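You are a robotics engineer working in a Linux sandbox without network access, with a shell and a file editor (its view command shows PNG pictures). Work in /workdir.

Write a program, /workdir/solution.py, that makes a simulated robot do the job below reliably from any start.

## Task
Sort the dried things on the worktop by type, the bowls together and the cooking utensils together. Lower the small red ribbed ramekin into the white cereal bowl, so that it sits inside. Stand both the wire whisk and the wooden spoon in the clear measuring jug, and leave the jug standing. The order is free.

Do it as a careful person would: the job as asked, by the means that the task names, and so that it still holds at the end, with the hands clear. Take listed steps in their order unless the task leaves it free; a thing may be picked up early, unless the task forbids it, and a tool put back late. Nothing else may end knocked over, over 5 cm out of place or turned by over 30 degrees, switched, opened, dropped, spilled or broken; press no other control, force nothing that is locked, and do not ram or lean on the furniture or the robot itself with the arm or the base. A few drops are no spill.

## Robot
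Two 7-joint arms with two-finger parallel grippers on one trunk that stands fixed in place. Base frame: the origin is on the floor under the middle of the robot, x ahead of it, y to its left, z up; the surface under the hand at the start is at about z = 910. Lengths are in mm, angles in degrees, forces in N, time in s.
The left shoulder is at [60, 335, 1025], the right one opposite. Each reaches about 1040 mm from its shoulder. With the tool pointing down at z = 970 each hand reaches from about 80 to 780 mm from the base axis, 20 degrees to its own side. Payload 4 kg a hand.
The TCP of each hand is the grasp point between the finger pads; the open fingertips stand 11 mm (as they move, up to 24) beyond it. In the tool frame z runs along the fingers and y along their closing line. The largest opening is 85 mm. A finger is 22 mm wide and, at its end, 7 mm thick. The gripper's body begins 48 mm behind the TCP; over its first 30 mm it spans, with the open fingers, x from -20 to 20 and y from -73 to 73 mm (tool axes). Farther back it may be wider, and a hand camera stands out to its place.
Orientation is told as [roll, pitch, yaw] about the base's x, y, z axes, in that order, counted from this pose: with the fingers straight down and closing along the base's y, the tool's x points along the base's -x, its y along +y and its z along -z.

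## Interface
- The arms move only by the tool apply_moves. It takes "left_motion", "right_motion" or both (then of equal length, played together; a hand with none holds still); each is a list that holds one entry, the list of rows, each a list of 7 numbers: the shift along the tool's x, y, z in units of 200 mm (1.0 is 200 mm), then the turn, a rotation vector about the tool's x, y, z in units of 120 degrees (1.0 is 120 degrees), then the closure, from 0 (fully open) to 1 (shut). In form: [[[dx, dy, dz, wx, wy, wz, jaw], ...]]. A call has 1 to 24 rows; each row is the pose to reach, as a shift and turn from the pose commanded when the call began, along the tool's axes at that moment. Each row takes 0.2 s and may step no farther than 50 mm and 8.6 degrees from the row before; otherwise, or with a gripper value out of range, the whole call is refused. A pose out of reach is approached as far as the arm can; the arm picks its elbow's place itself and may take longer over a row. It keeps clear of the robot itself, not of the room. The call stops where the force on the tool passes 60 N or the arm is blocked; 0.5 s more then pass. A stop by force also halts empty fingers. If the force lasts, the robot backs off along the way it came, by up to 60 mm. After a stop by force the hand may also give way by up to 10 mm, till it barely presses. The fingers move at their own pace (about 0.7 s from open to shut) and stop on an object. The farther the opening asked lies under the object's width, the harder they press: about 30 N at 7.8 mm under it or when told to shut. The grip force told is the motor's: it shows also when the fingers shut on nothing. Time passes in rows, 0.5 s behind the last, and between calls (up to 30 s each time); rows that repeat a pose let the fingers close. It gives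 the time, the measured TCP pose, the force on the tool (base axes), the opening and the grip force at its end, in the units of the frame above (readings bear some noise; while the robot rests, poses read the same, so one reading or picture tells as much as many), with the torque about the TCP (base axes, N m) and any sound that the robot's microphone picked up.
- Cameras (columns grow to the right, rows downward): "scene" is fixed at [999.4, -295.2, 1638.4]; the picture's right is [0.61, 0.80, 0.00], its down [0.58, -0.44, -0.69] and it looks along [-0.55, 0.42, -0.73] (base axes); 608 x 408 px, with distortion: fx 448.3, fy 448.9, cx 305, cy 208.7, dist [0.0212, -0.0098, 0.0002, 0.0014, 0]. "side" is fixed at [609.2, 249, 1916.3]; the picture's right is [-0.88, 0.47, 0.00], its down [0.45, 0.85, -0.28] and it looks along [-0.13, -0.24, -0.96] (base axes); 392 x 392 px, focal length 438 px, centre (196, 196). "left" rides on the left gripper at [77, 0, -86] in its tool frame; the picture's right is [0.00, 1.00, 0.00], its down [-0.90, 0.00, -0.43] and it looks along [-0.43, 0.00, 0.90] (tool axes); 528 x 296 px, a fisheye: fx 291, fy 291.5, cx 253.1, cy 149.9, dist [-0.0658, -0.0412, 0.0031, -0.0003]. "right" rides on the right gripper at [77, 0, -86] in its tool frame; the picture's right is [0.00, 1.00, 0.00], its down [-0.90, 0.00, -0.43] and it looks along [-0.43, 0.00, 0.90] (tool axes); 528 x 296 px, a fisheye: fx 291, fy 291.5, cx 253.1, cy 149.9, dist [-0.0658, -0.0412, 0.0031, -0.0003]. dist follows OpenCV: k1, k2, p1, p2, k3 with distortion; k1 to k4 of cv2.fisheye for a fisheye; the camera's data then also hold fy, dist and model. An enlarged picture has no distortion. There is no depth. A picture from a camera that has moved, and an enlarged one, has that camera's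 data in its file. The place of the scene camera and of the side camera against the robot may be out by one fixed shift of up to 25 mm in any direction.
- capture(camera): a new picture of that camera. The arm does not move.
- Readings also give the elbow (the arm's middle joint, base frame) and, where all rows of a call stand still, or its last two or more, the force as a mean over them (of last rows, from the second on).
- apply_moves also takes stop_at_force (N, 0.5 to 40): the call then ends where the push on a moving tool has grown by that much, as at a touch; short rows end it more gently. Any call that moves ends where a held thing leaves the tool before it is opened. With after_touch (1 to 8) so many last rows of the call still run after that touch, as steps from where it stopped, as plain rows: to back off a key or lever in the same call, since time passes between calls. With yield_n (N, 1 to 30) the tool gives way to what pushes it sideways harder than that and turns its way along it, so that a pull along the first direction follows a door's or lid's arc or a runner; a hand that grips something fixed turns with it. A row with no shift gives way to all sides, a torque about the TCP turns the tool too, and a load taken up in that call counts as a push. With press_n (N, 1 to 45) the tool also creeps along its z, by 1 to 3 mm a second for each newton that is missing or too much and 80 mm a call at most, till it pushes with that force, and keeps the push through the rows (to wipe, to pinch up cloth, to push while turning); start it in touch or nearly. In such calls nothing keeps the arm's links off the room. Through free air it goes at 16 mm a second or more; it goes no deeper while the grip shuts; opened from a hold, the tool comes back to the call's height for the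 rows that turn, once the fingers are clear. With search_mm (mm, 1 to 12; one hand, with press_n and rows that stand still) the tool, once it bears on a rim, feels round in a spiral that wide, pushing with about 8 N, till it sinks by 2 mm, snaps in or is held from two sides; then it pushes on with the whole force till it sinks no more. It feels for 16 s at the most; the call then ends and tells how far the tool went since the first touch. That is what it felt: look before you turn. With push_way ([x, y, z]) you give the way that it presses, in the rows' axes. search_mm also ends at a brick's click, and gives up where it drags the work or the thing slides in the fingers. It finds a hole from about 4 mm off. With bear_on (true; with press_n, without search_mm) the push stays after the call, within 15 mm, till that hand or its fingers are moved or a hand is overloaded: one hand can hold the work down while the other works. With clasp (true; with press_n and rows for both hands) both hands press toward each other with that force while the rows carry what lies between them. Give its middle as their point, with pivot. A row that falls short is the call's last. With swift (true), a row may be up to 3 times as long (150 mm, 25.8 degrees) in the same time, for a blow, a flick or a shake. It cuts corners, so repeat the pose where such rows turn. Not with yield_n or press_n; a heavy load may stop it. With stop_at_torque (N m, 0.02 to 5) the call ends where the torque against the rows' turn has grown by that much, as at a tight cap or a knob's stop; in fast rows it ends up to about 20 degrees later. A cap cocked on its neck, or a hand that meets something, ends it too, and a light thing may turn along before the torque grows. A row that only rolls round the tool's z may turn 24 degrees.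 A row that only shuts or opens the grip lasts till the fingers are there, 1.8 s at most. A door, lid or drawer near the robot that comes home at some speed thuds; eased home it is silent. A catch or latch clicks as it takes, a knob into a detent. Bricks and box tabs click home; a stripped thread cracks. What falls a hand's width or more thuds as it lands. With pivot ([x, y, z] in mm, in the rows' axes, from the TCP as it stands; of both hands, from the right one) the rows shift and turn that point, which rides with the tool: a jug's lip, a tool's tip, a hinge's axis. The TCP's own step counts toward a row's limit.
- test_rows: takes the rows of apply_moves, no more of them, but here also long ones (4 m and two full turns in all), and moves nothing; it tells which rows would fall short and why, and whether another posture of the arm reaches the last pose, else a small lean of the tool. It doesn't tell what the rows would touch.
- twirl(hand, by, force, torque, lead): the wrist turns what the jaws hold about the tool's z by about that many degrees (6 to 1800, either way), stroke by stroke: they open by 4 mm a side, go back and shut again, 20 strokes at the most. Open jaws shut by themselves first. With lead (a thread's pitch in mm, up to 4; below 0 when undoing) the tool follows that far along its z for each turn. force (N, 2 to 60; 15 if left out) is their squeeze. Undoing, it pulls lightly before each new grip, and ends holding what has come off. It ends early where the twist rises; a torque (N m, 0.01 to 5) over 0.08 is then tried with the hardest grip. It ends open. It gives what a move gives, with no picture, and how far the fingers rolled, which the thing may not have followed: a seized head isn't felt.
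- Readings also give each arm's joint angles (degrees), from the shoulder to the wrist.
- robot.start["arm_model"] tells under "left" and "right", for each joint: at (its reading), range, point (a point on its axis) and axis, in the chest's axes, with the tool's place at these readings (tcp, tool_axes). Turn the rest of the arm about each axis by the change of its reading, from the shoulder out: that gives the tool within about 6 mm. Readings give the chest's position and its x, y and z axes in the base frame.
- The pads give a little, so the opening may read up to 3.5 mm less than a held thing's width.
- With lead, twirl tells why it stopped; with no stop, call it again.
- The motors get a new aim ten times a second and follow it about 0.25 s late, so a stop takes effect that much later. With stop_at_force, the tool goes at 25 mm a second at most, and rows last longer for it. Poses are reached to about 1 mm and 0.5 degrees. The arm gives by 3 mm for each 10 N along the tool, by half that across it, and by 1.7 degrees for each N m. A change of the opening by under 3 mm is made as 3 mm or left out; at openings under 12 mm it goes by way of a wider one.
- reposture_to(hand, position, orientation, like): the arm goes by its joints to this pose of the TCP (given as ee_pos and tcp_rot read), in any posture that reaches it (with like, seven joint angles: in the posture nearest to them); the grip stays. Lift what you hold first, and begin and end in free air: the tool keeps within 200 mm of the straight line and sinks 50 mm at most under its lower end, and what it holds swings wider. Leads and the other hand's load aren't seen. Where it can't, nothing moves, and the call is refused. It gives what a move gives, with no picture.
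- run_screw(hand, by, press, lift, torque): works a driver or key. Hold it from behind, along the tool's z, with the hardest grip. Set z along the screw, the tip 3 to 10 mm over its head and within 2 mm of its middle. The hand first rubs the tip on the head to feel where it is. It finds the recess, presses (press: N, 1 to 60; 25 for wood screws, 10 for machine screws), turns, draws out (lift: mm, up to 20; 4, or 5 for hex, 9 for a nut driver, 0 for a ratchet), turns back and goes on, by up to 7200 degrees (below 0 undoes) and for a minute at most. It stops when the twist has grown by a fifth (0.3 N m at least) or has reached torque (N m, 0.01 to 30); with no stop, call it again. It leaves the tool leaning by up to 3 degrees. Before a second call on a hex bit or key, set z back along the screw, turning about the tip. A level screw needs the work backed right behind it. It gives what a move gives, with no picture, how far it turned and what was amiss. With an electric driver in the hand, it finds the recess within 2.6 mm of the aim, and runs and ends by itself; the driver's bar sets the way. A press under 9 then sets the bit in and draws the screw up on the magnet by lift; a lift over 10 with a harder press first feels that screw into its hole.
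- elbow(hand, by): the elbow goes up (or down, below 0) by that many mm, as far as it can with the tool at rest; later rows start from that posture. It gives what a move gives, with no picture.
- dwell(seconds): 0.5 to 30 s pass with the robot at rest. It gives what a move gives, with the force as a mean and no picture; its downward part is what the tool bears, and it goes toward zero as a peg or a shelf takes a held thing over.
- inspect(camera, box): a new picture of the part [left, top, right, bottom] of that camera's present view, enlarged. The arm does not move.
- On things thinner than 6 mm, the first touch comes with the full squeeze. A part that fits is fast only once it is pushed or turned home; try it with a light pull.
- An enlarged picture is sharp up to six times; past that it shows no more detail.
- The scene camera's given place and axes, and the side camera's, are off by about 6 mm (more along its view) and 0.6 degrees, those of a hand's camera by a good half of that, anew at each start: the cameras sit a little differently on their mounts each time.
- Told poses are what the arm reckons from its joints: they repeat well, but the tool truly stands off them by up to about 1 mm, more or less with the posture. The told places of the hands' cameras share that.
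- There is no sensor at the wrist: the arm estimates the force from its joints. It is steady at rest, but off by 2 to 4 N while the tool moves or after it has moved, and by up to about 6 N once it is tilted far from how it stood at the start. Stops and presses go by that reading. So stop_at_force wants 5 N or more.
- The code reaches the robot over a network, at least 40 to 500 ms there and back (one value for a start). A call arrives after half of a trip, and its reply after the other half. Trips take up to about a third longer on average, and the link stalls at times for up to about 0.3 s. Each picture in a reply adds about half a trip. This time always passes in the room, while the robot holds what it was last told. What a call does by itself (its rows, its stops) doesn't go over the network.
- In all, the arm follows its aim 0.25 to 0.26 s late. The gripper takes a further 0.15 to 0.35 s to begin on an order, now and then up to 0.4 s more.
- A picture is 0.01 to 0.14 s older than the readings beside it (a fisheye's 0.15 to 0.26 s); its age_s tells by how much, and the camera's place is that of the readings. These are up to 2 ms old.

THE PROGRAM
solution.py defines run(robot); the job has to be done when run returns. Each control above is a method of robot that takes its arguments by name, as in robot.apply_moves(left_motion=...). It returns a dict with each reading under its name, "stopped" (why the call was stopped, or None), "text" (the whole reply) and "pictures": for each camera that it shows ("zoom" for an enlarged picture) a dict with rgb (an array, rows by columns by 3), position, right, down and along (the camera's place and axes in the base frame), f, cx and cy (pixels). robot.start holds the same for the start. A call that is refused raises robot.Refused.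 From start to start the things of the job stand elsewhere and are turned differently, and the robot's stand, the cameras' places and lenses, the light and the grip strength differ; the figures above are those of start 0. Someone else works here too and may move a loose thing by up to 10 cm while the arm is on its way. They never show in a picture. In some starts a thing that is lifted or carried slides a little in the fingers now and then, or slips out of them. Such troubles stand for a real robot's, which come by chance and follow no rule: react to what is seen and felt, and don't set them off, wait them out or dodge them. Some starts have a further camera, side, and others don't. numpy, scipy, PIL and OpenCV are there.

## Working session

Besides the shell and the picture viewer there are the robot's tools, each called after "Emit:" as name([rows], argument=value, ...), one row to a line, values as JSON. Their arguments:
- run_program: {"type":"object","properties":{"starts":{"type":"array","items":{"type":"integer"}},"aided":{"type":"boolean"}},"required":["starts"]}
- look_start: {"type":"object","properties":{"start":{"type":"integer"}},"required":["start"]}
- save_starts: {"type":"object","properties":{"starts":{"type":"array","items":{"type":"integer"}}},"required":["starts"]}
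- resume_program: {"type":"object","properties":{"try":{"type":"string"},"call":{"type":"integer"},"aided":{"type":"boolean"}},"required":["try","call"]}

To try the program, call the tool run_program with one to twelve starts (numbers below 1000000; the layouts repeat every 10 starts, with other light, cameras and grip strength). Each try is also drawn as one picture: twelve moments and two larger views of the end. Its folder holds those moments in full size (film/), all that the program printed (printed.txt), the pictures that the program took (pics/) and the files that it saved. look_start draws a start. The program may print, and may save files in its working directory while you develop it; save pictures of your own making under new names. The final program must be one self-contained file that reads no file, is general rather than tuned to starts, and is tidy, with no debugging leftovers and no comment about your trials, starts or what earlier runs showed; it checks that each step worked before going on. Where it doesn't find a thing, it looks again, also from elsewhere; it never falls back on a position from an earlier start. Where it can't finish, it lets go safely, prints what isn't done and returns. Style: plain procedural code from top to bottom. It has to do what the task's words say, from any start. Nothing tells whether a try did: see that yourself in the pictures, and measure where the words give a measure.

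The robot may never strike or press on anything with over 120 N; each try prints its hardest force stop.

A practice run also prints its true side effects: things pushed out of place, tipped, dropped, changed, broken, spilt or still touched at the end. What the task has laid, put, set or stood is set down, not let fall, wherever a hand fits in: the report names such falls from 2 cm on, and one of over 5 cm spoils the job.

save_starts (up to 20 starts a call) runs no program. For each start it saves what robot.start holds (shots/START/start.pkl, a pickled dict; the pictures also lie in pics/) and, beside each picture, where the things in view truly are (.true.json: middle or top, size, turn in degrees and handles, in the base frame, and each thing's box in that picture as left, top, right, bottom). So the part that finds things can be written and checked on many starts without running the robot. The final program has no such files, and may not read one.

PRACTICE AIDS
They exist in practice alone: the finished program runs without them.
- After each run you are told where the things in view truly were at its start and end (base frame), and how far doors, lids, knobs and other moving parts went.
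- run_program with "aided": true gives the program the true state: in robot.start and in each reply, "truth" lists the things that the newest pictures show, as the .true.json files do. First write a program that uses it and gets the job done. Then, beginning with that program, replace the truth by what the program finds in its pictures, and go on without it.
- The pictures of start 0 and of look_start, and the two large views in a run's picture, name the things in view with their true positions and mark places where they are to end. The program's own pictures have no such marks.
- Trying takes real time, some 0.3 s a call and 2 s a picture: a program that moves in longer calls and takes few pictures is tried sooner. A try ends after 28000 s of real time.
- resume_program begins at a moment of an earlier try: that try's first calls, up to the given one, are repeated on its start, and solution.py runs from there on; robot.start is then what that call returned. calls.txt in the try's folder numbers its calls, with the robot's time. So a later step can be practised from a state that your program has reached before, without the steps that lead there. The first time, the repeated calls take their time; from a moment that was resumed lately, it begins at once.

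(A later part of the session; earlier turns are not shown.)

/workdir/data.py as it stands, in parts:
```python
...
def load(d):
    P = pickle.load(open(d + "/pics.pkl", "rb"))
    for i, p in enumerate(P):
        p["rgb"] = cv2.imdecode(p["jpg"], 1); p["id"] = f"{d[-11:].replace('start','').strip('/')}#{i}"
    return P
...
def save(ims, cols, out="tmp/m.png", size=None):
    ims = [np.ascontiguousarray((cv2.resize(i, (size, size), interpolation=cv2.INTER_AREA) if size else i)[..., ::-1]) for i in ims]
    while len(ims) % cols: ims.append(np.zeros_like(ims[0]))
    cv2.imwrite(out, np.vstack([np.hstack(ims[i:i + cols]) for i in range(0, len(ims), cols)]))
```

View /workdir/tmp/ends18.png

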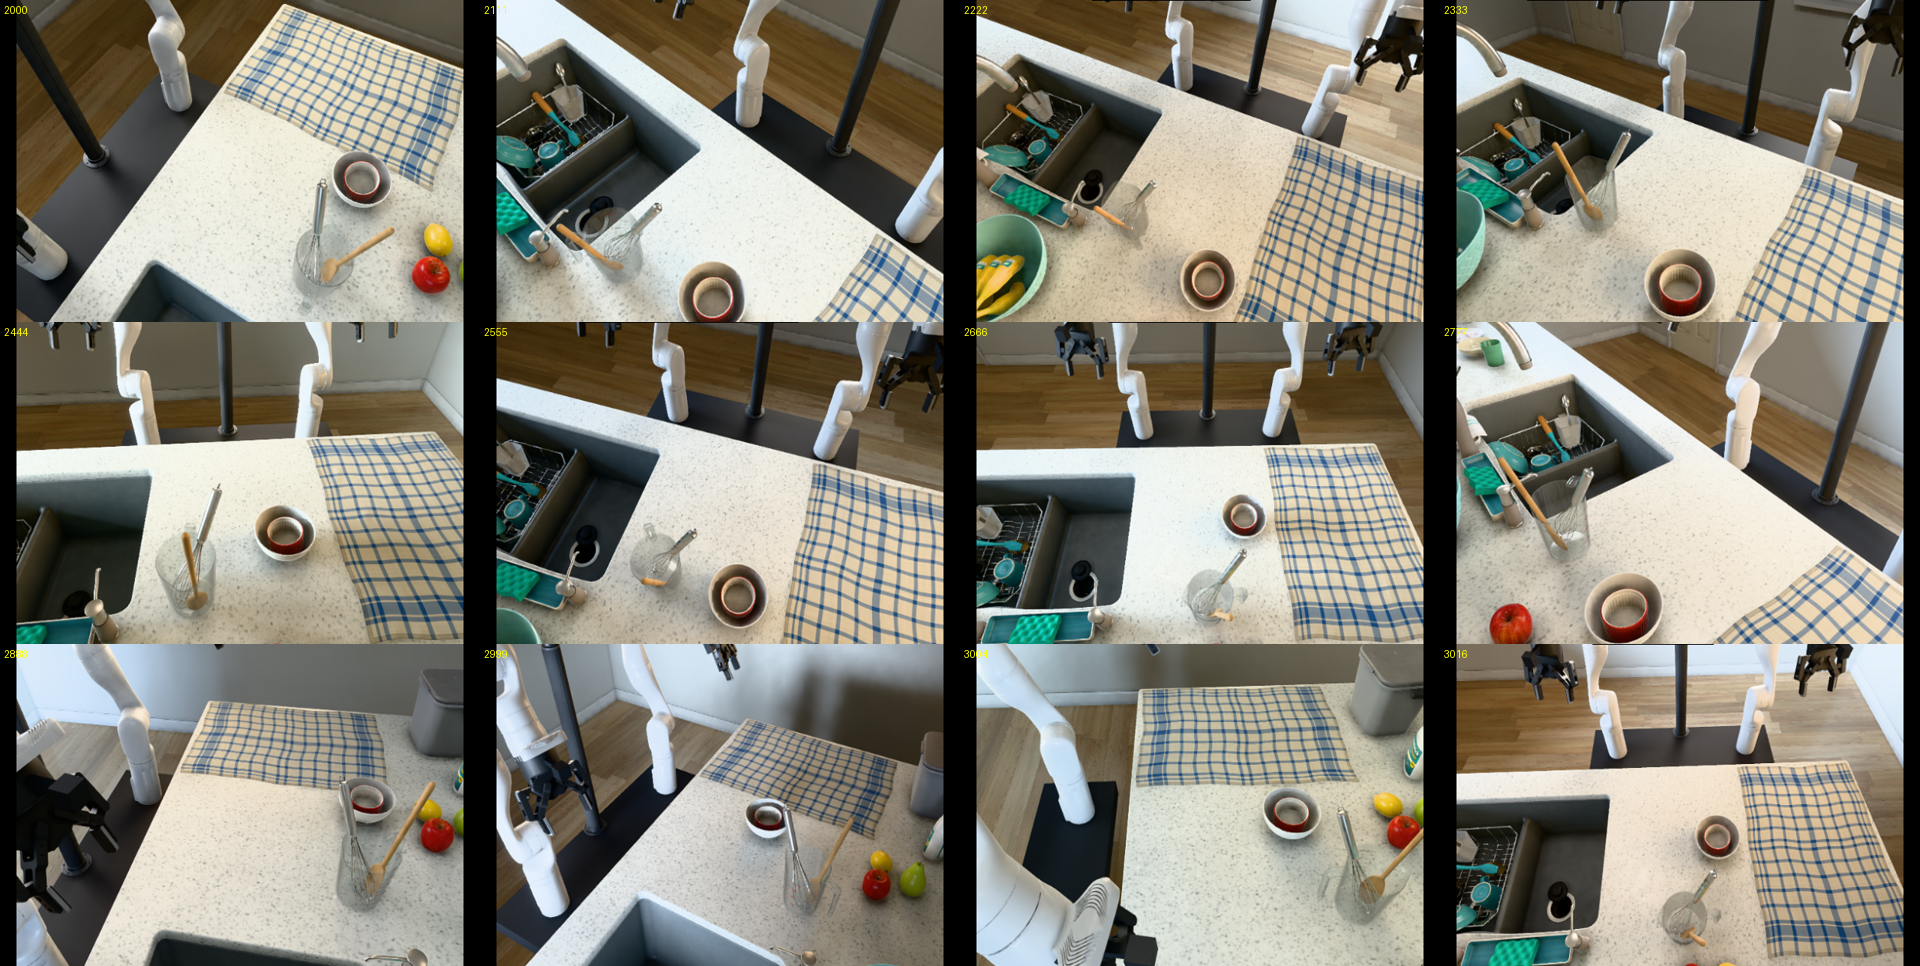

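View /workdir/runs/018_start2444/film.png

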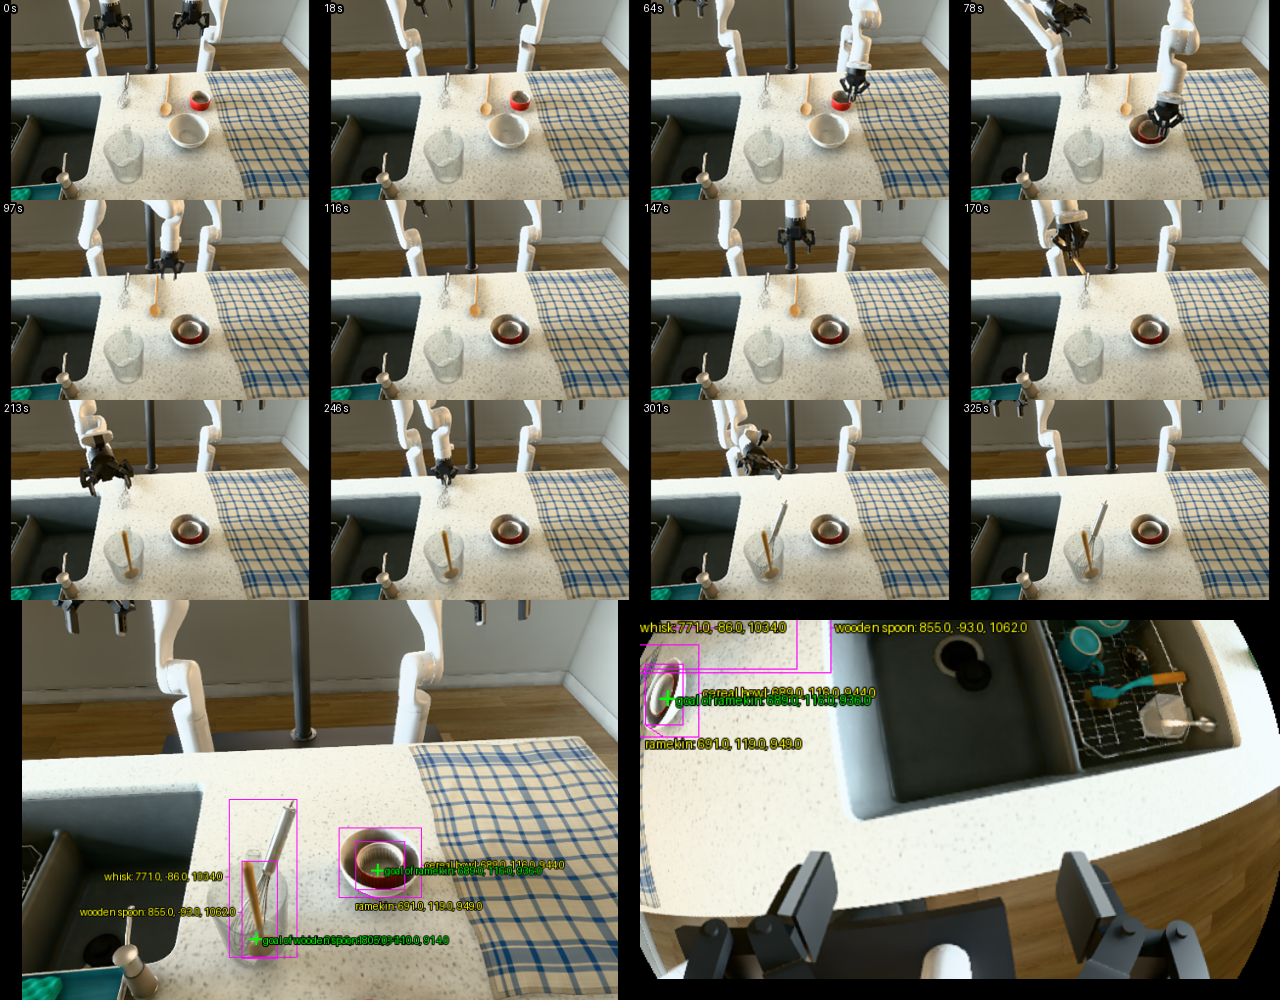

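View /workdir/runs/018_start2999/film.png

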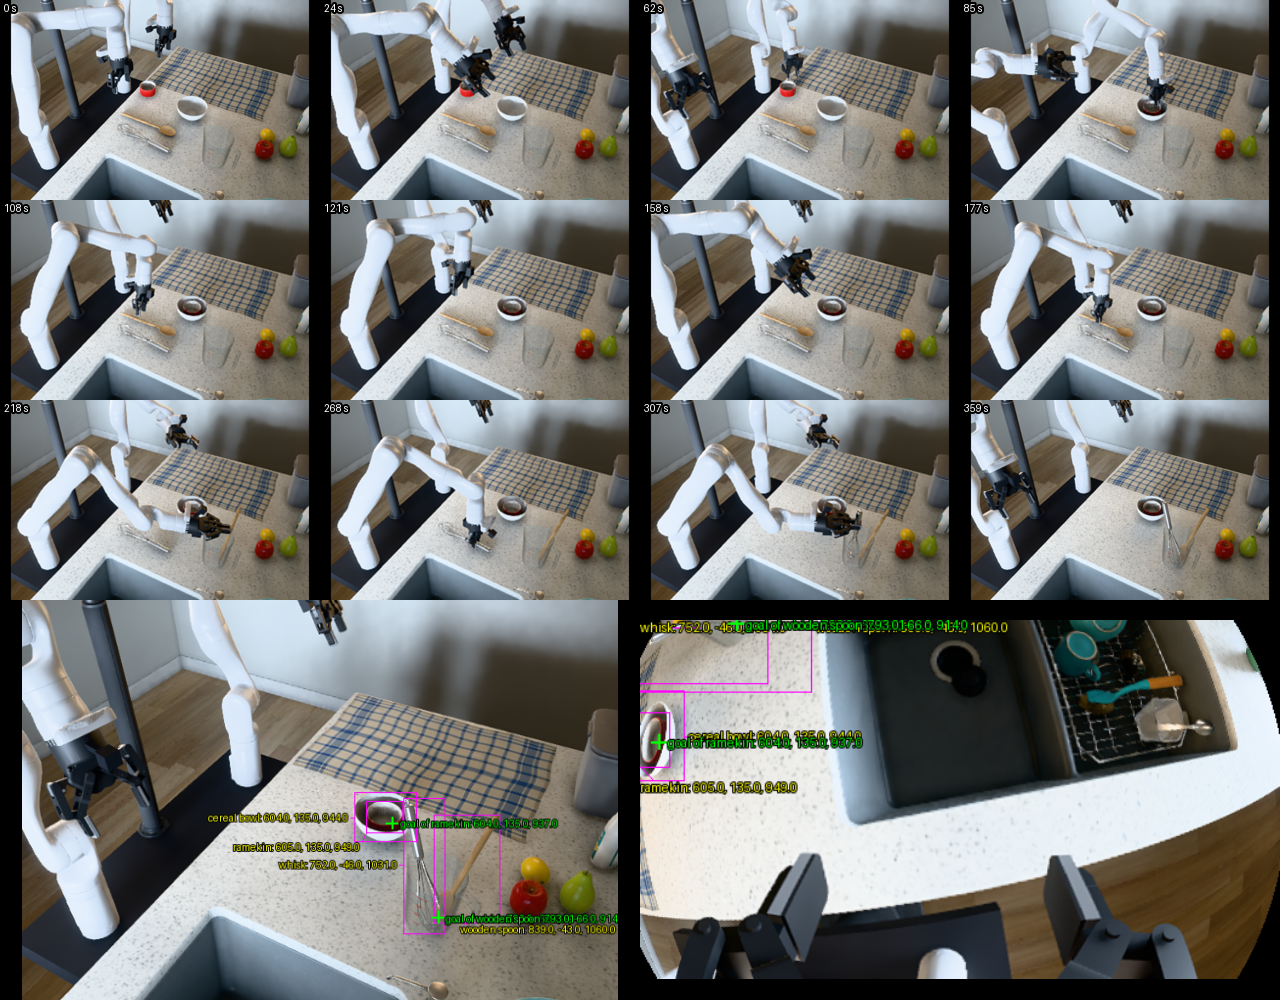

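```bash
cd /workdir && cat runs/017_start1022/printed.txt runs/017_start1088/printed.txt; ls runs/017_start1022/pics | grep zoom.png | head -16 | tr '\n' ' '; echo; ls runs/017_start1088/pics | grep zoom.png | head -16 | tr '\n' ' '; python3 - <<'E'
from PIL import Image, ImageDraw
import glob
rows=[('runs/018_start2444',8,14),('runs/017_start1022',8,14),('runs/017_start1088',3,9)]
S=300
M=Image.new('RGB',(S*6,S*3))
for r,(d,a,b) in enumerate(rows):
    fs=sorted(glob.glob(d+'/pics/*_zoom.png'))[a:b]
    for i,f in enumerate(fs):
        im=Image.open(f).convert('RGB').resize((S,S))
        ImageDraw.Draw(im).text((4,4),d[-4:]+' '+f.split('/')[-1],fill='red')
        M.paste(im,(S*i,S*r))
M.save('tmp/misses.png')
E
cmp solution.py runs/018_start2000/solution.py && echo same
```

```text
Starting afresh: the fingers shut to 0.0 mm on the spoon
Starting afresh: the fingers shut to 0.0 mm on the ramekin
005_zoom.png 006_zoom.png 010_zoom.png 011_zoom.png 017_zoom.png 019_zoom.png 029_zoom.png 030_zoom.png 038_zoom.png 043_zoom.png 045_zoom.png 058_zoom.png 059_zoom.png 063_zoom.png 064_zoom.png 069_zoom.png 
005_zoom.png 006_zoom.png 009_zoom.png 010_zoom.png 016_zoom.png 019_zoom.png 032_zoom.png 033_zoom.png 036_zoom.png 037_zoom.png 043_zoom.png 045_zoom.png 053_zoom.png 054_zoom.png 055_zoom.png 057_zoom.png same
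```

View /workdir/tmp/misses.png

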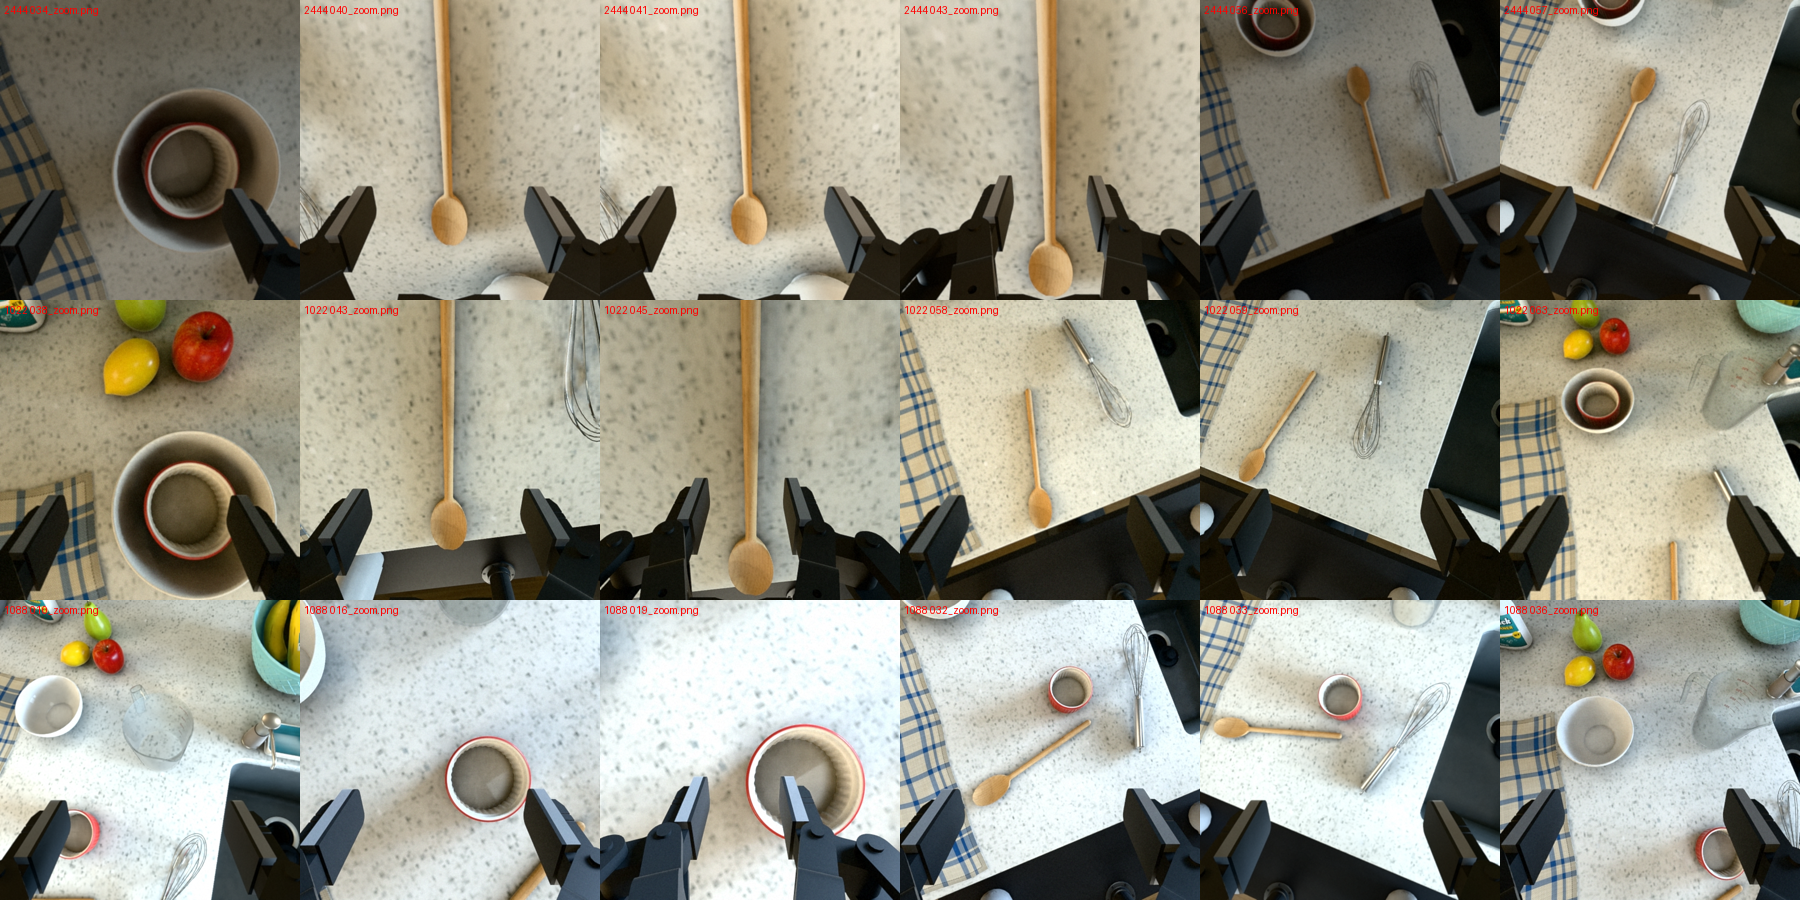

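```bash
cd /workdir && cat runs/017_start1022/pics/058_zoom.json | head -c 600; echo; python3 - <<'E'
from PIL import Image, ImageDraw
import json, numpy as np
rows=[('runs/018_start2444',(418,61,918),('041','043','056','057')),('runs/017_start1022',(399,51,918),('043','045','058','059')),('runs/017_start1088',(542,33,933),('016','019','032','033'))]
S=360
M=Image.new('RGB',(S*4,S*3))
for r,(d,p,ns) in enumerate(rows):
    for i,n in enumerate(ns):
        im=Image.open(f'{d}/pics/{n}_zoom.png').convert('RGB')
        c=json.load(open(f'{d}/pics/{n}_zoom.json'))
        v=np.array(p)-np.array(c['position'])
        z=v@c['along']; u=c['cx']+c['f']*(v@c['right'])/z; w=c['cy']+c['f']*(v@c['down'])/z
        k=S/im.size[0]
        im=im.resize((S,S)); D=ImageDraw.Draw(im)
        D.ellipse([u*k-6,w*k-6,u*k+6,w*k+6],outline='lime',width=3)
        D.text((4,4),d[-4:]+' '+n,fill='red')
        M.paste(im,(S*i,S*r))
M.save('tmp/misses2.png')
E
```

```text
{"position": [379.6, 129.2, 1395.2], "right": [-0.3401, -0.9352, 0.0986], "down": [-0.9394, 0.333, -0.0815], "along": [0.0434, -0.1204, -0.9918], "f": 392.9, "cx": 264.0, "cy": 268.4, "age_s": 0.183}
```

View /workdir/tmp/misses2.png

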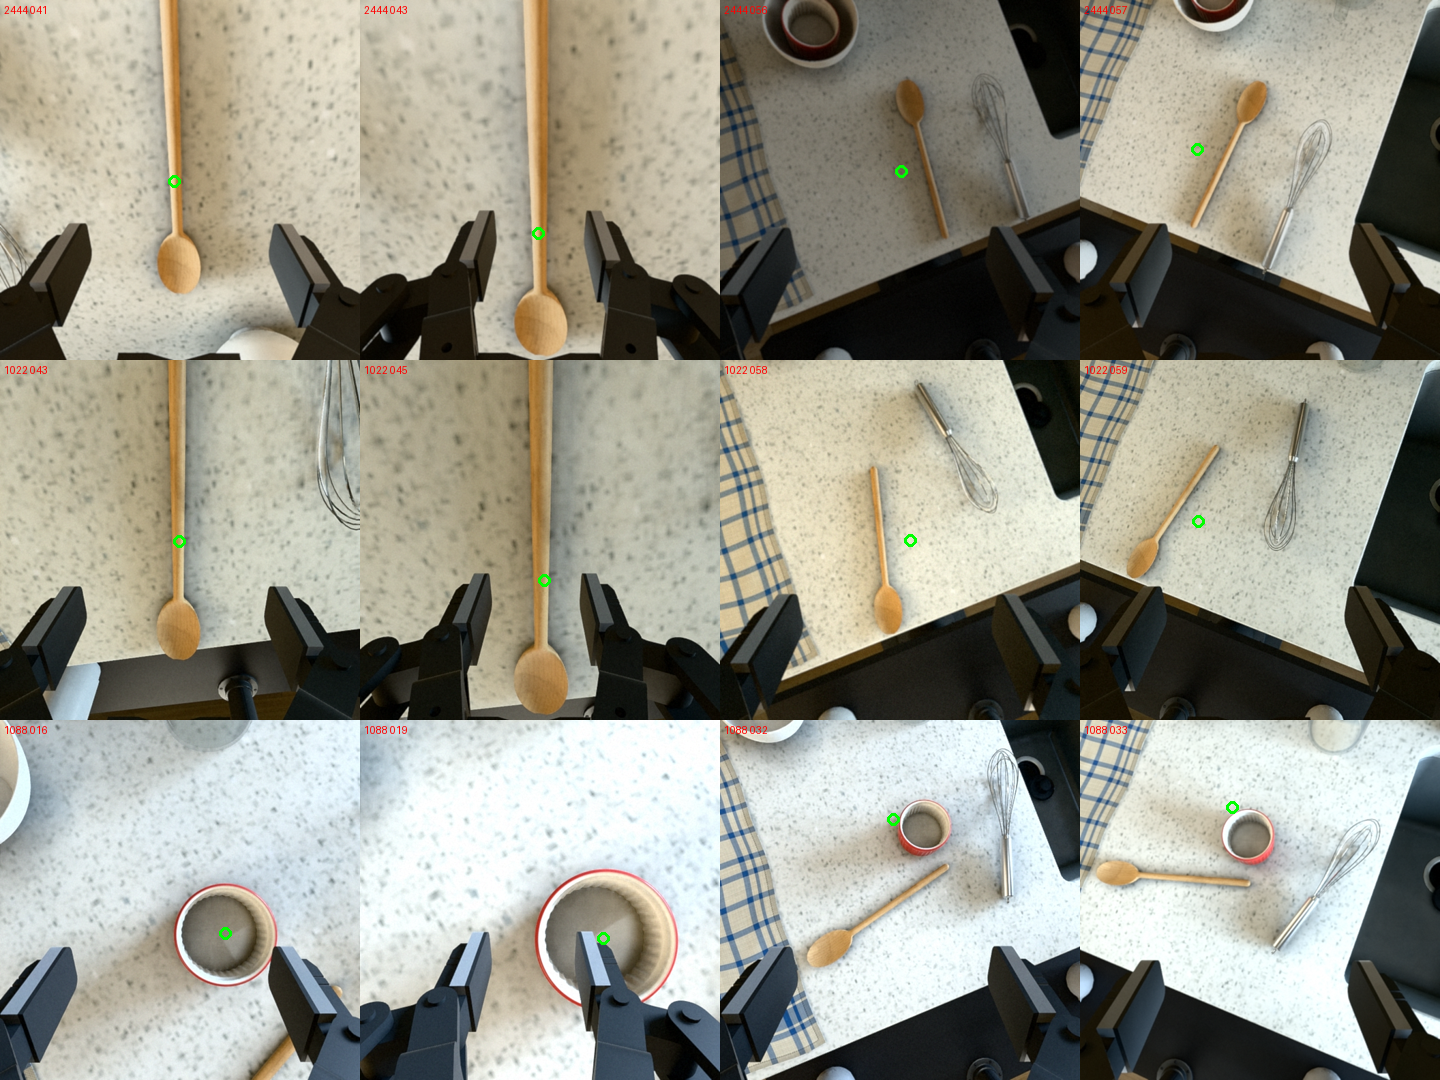

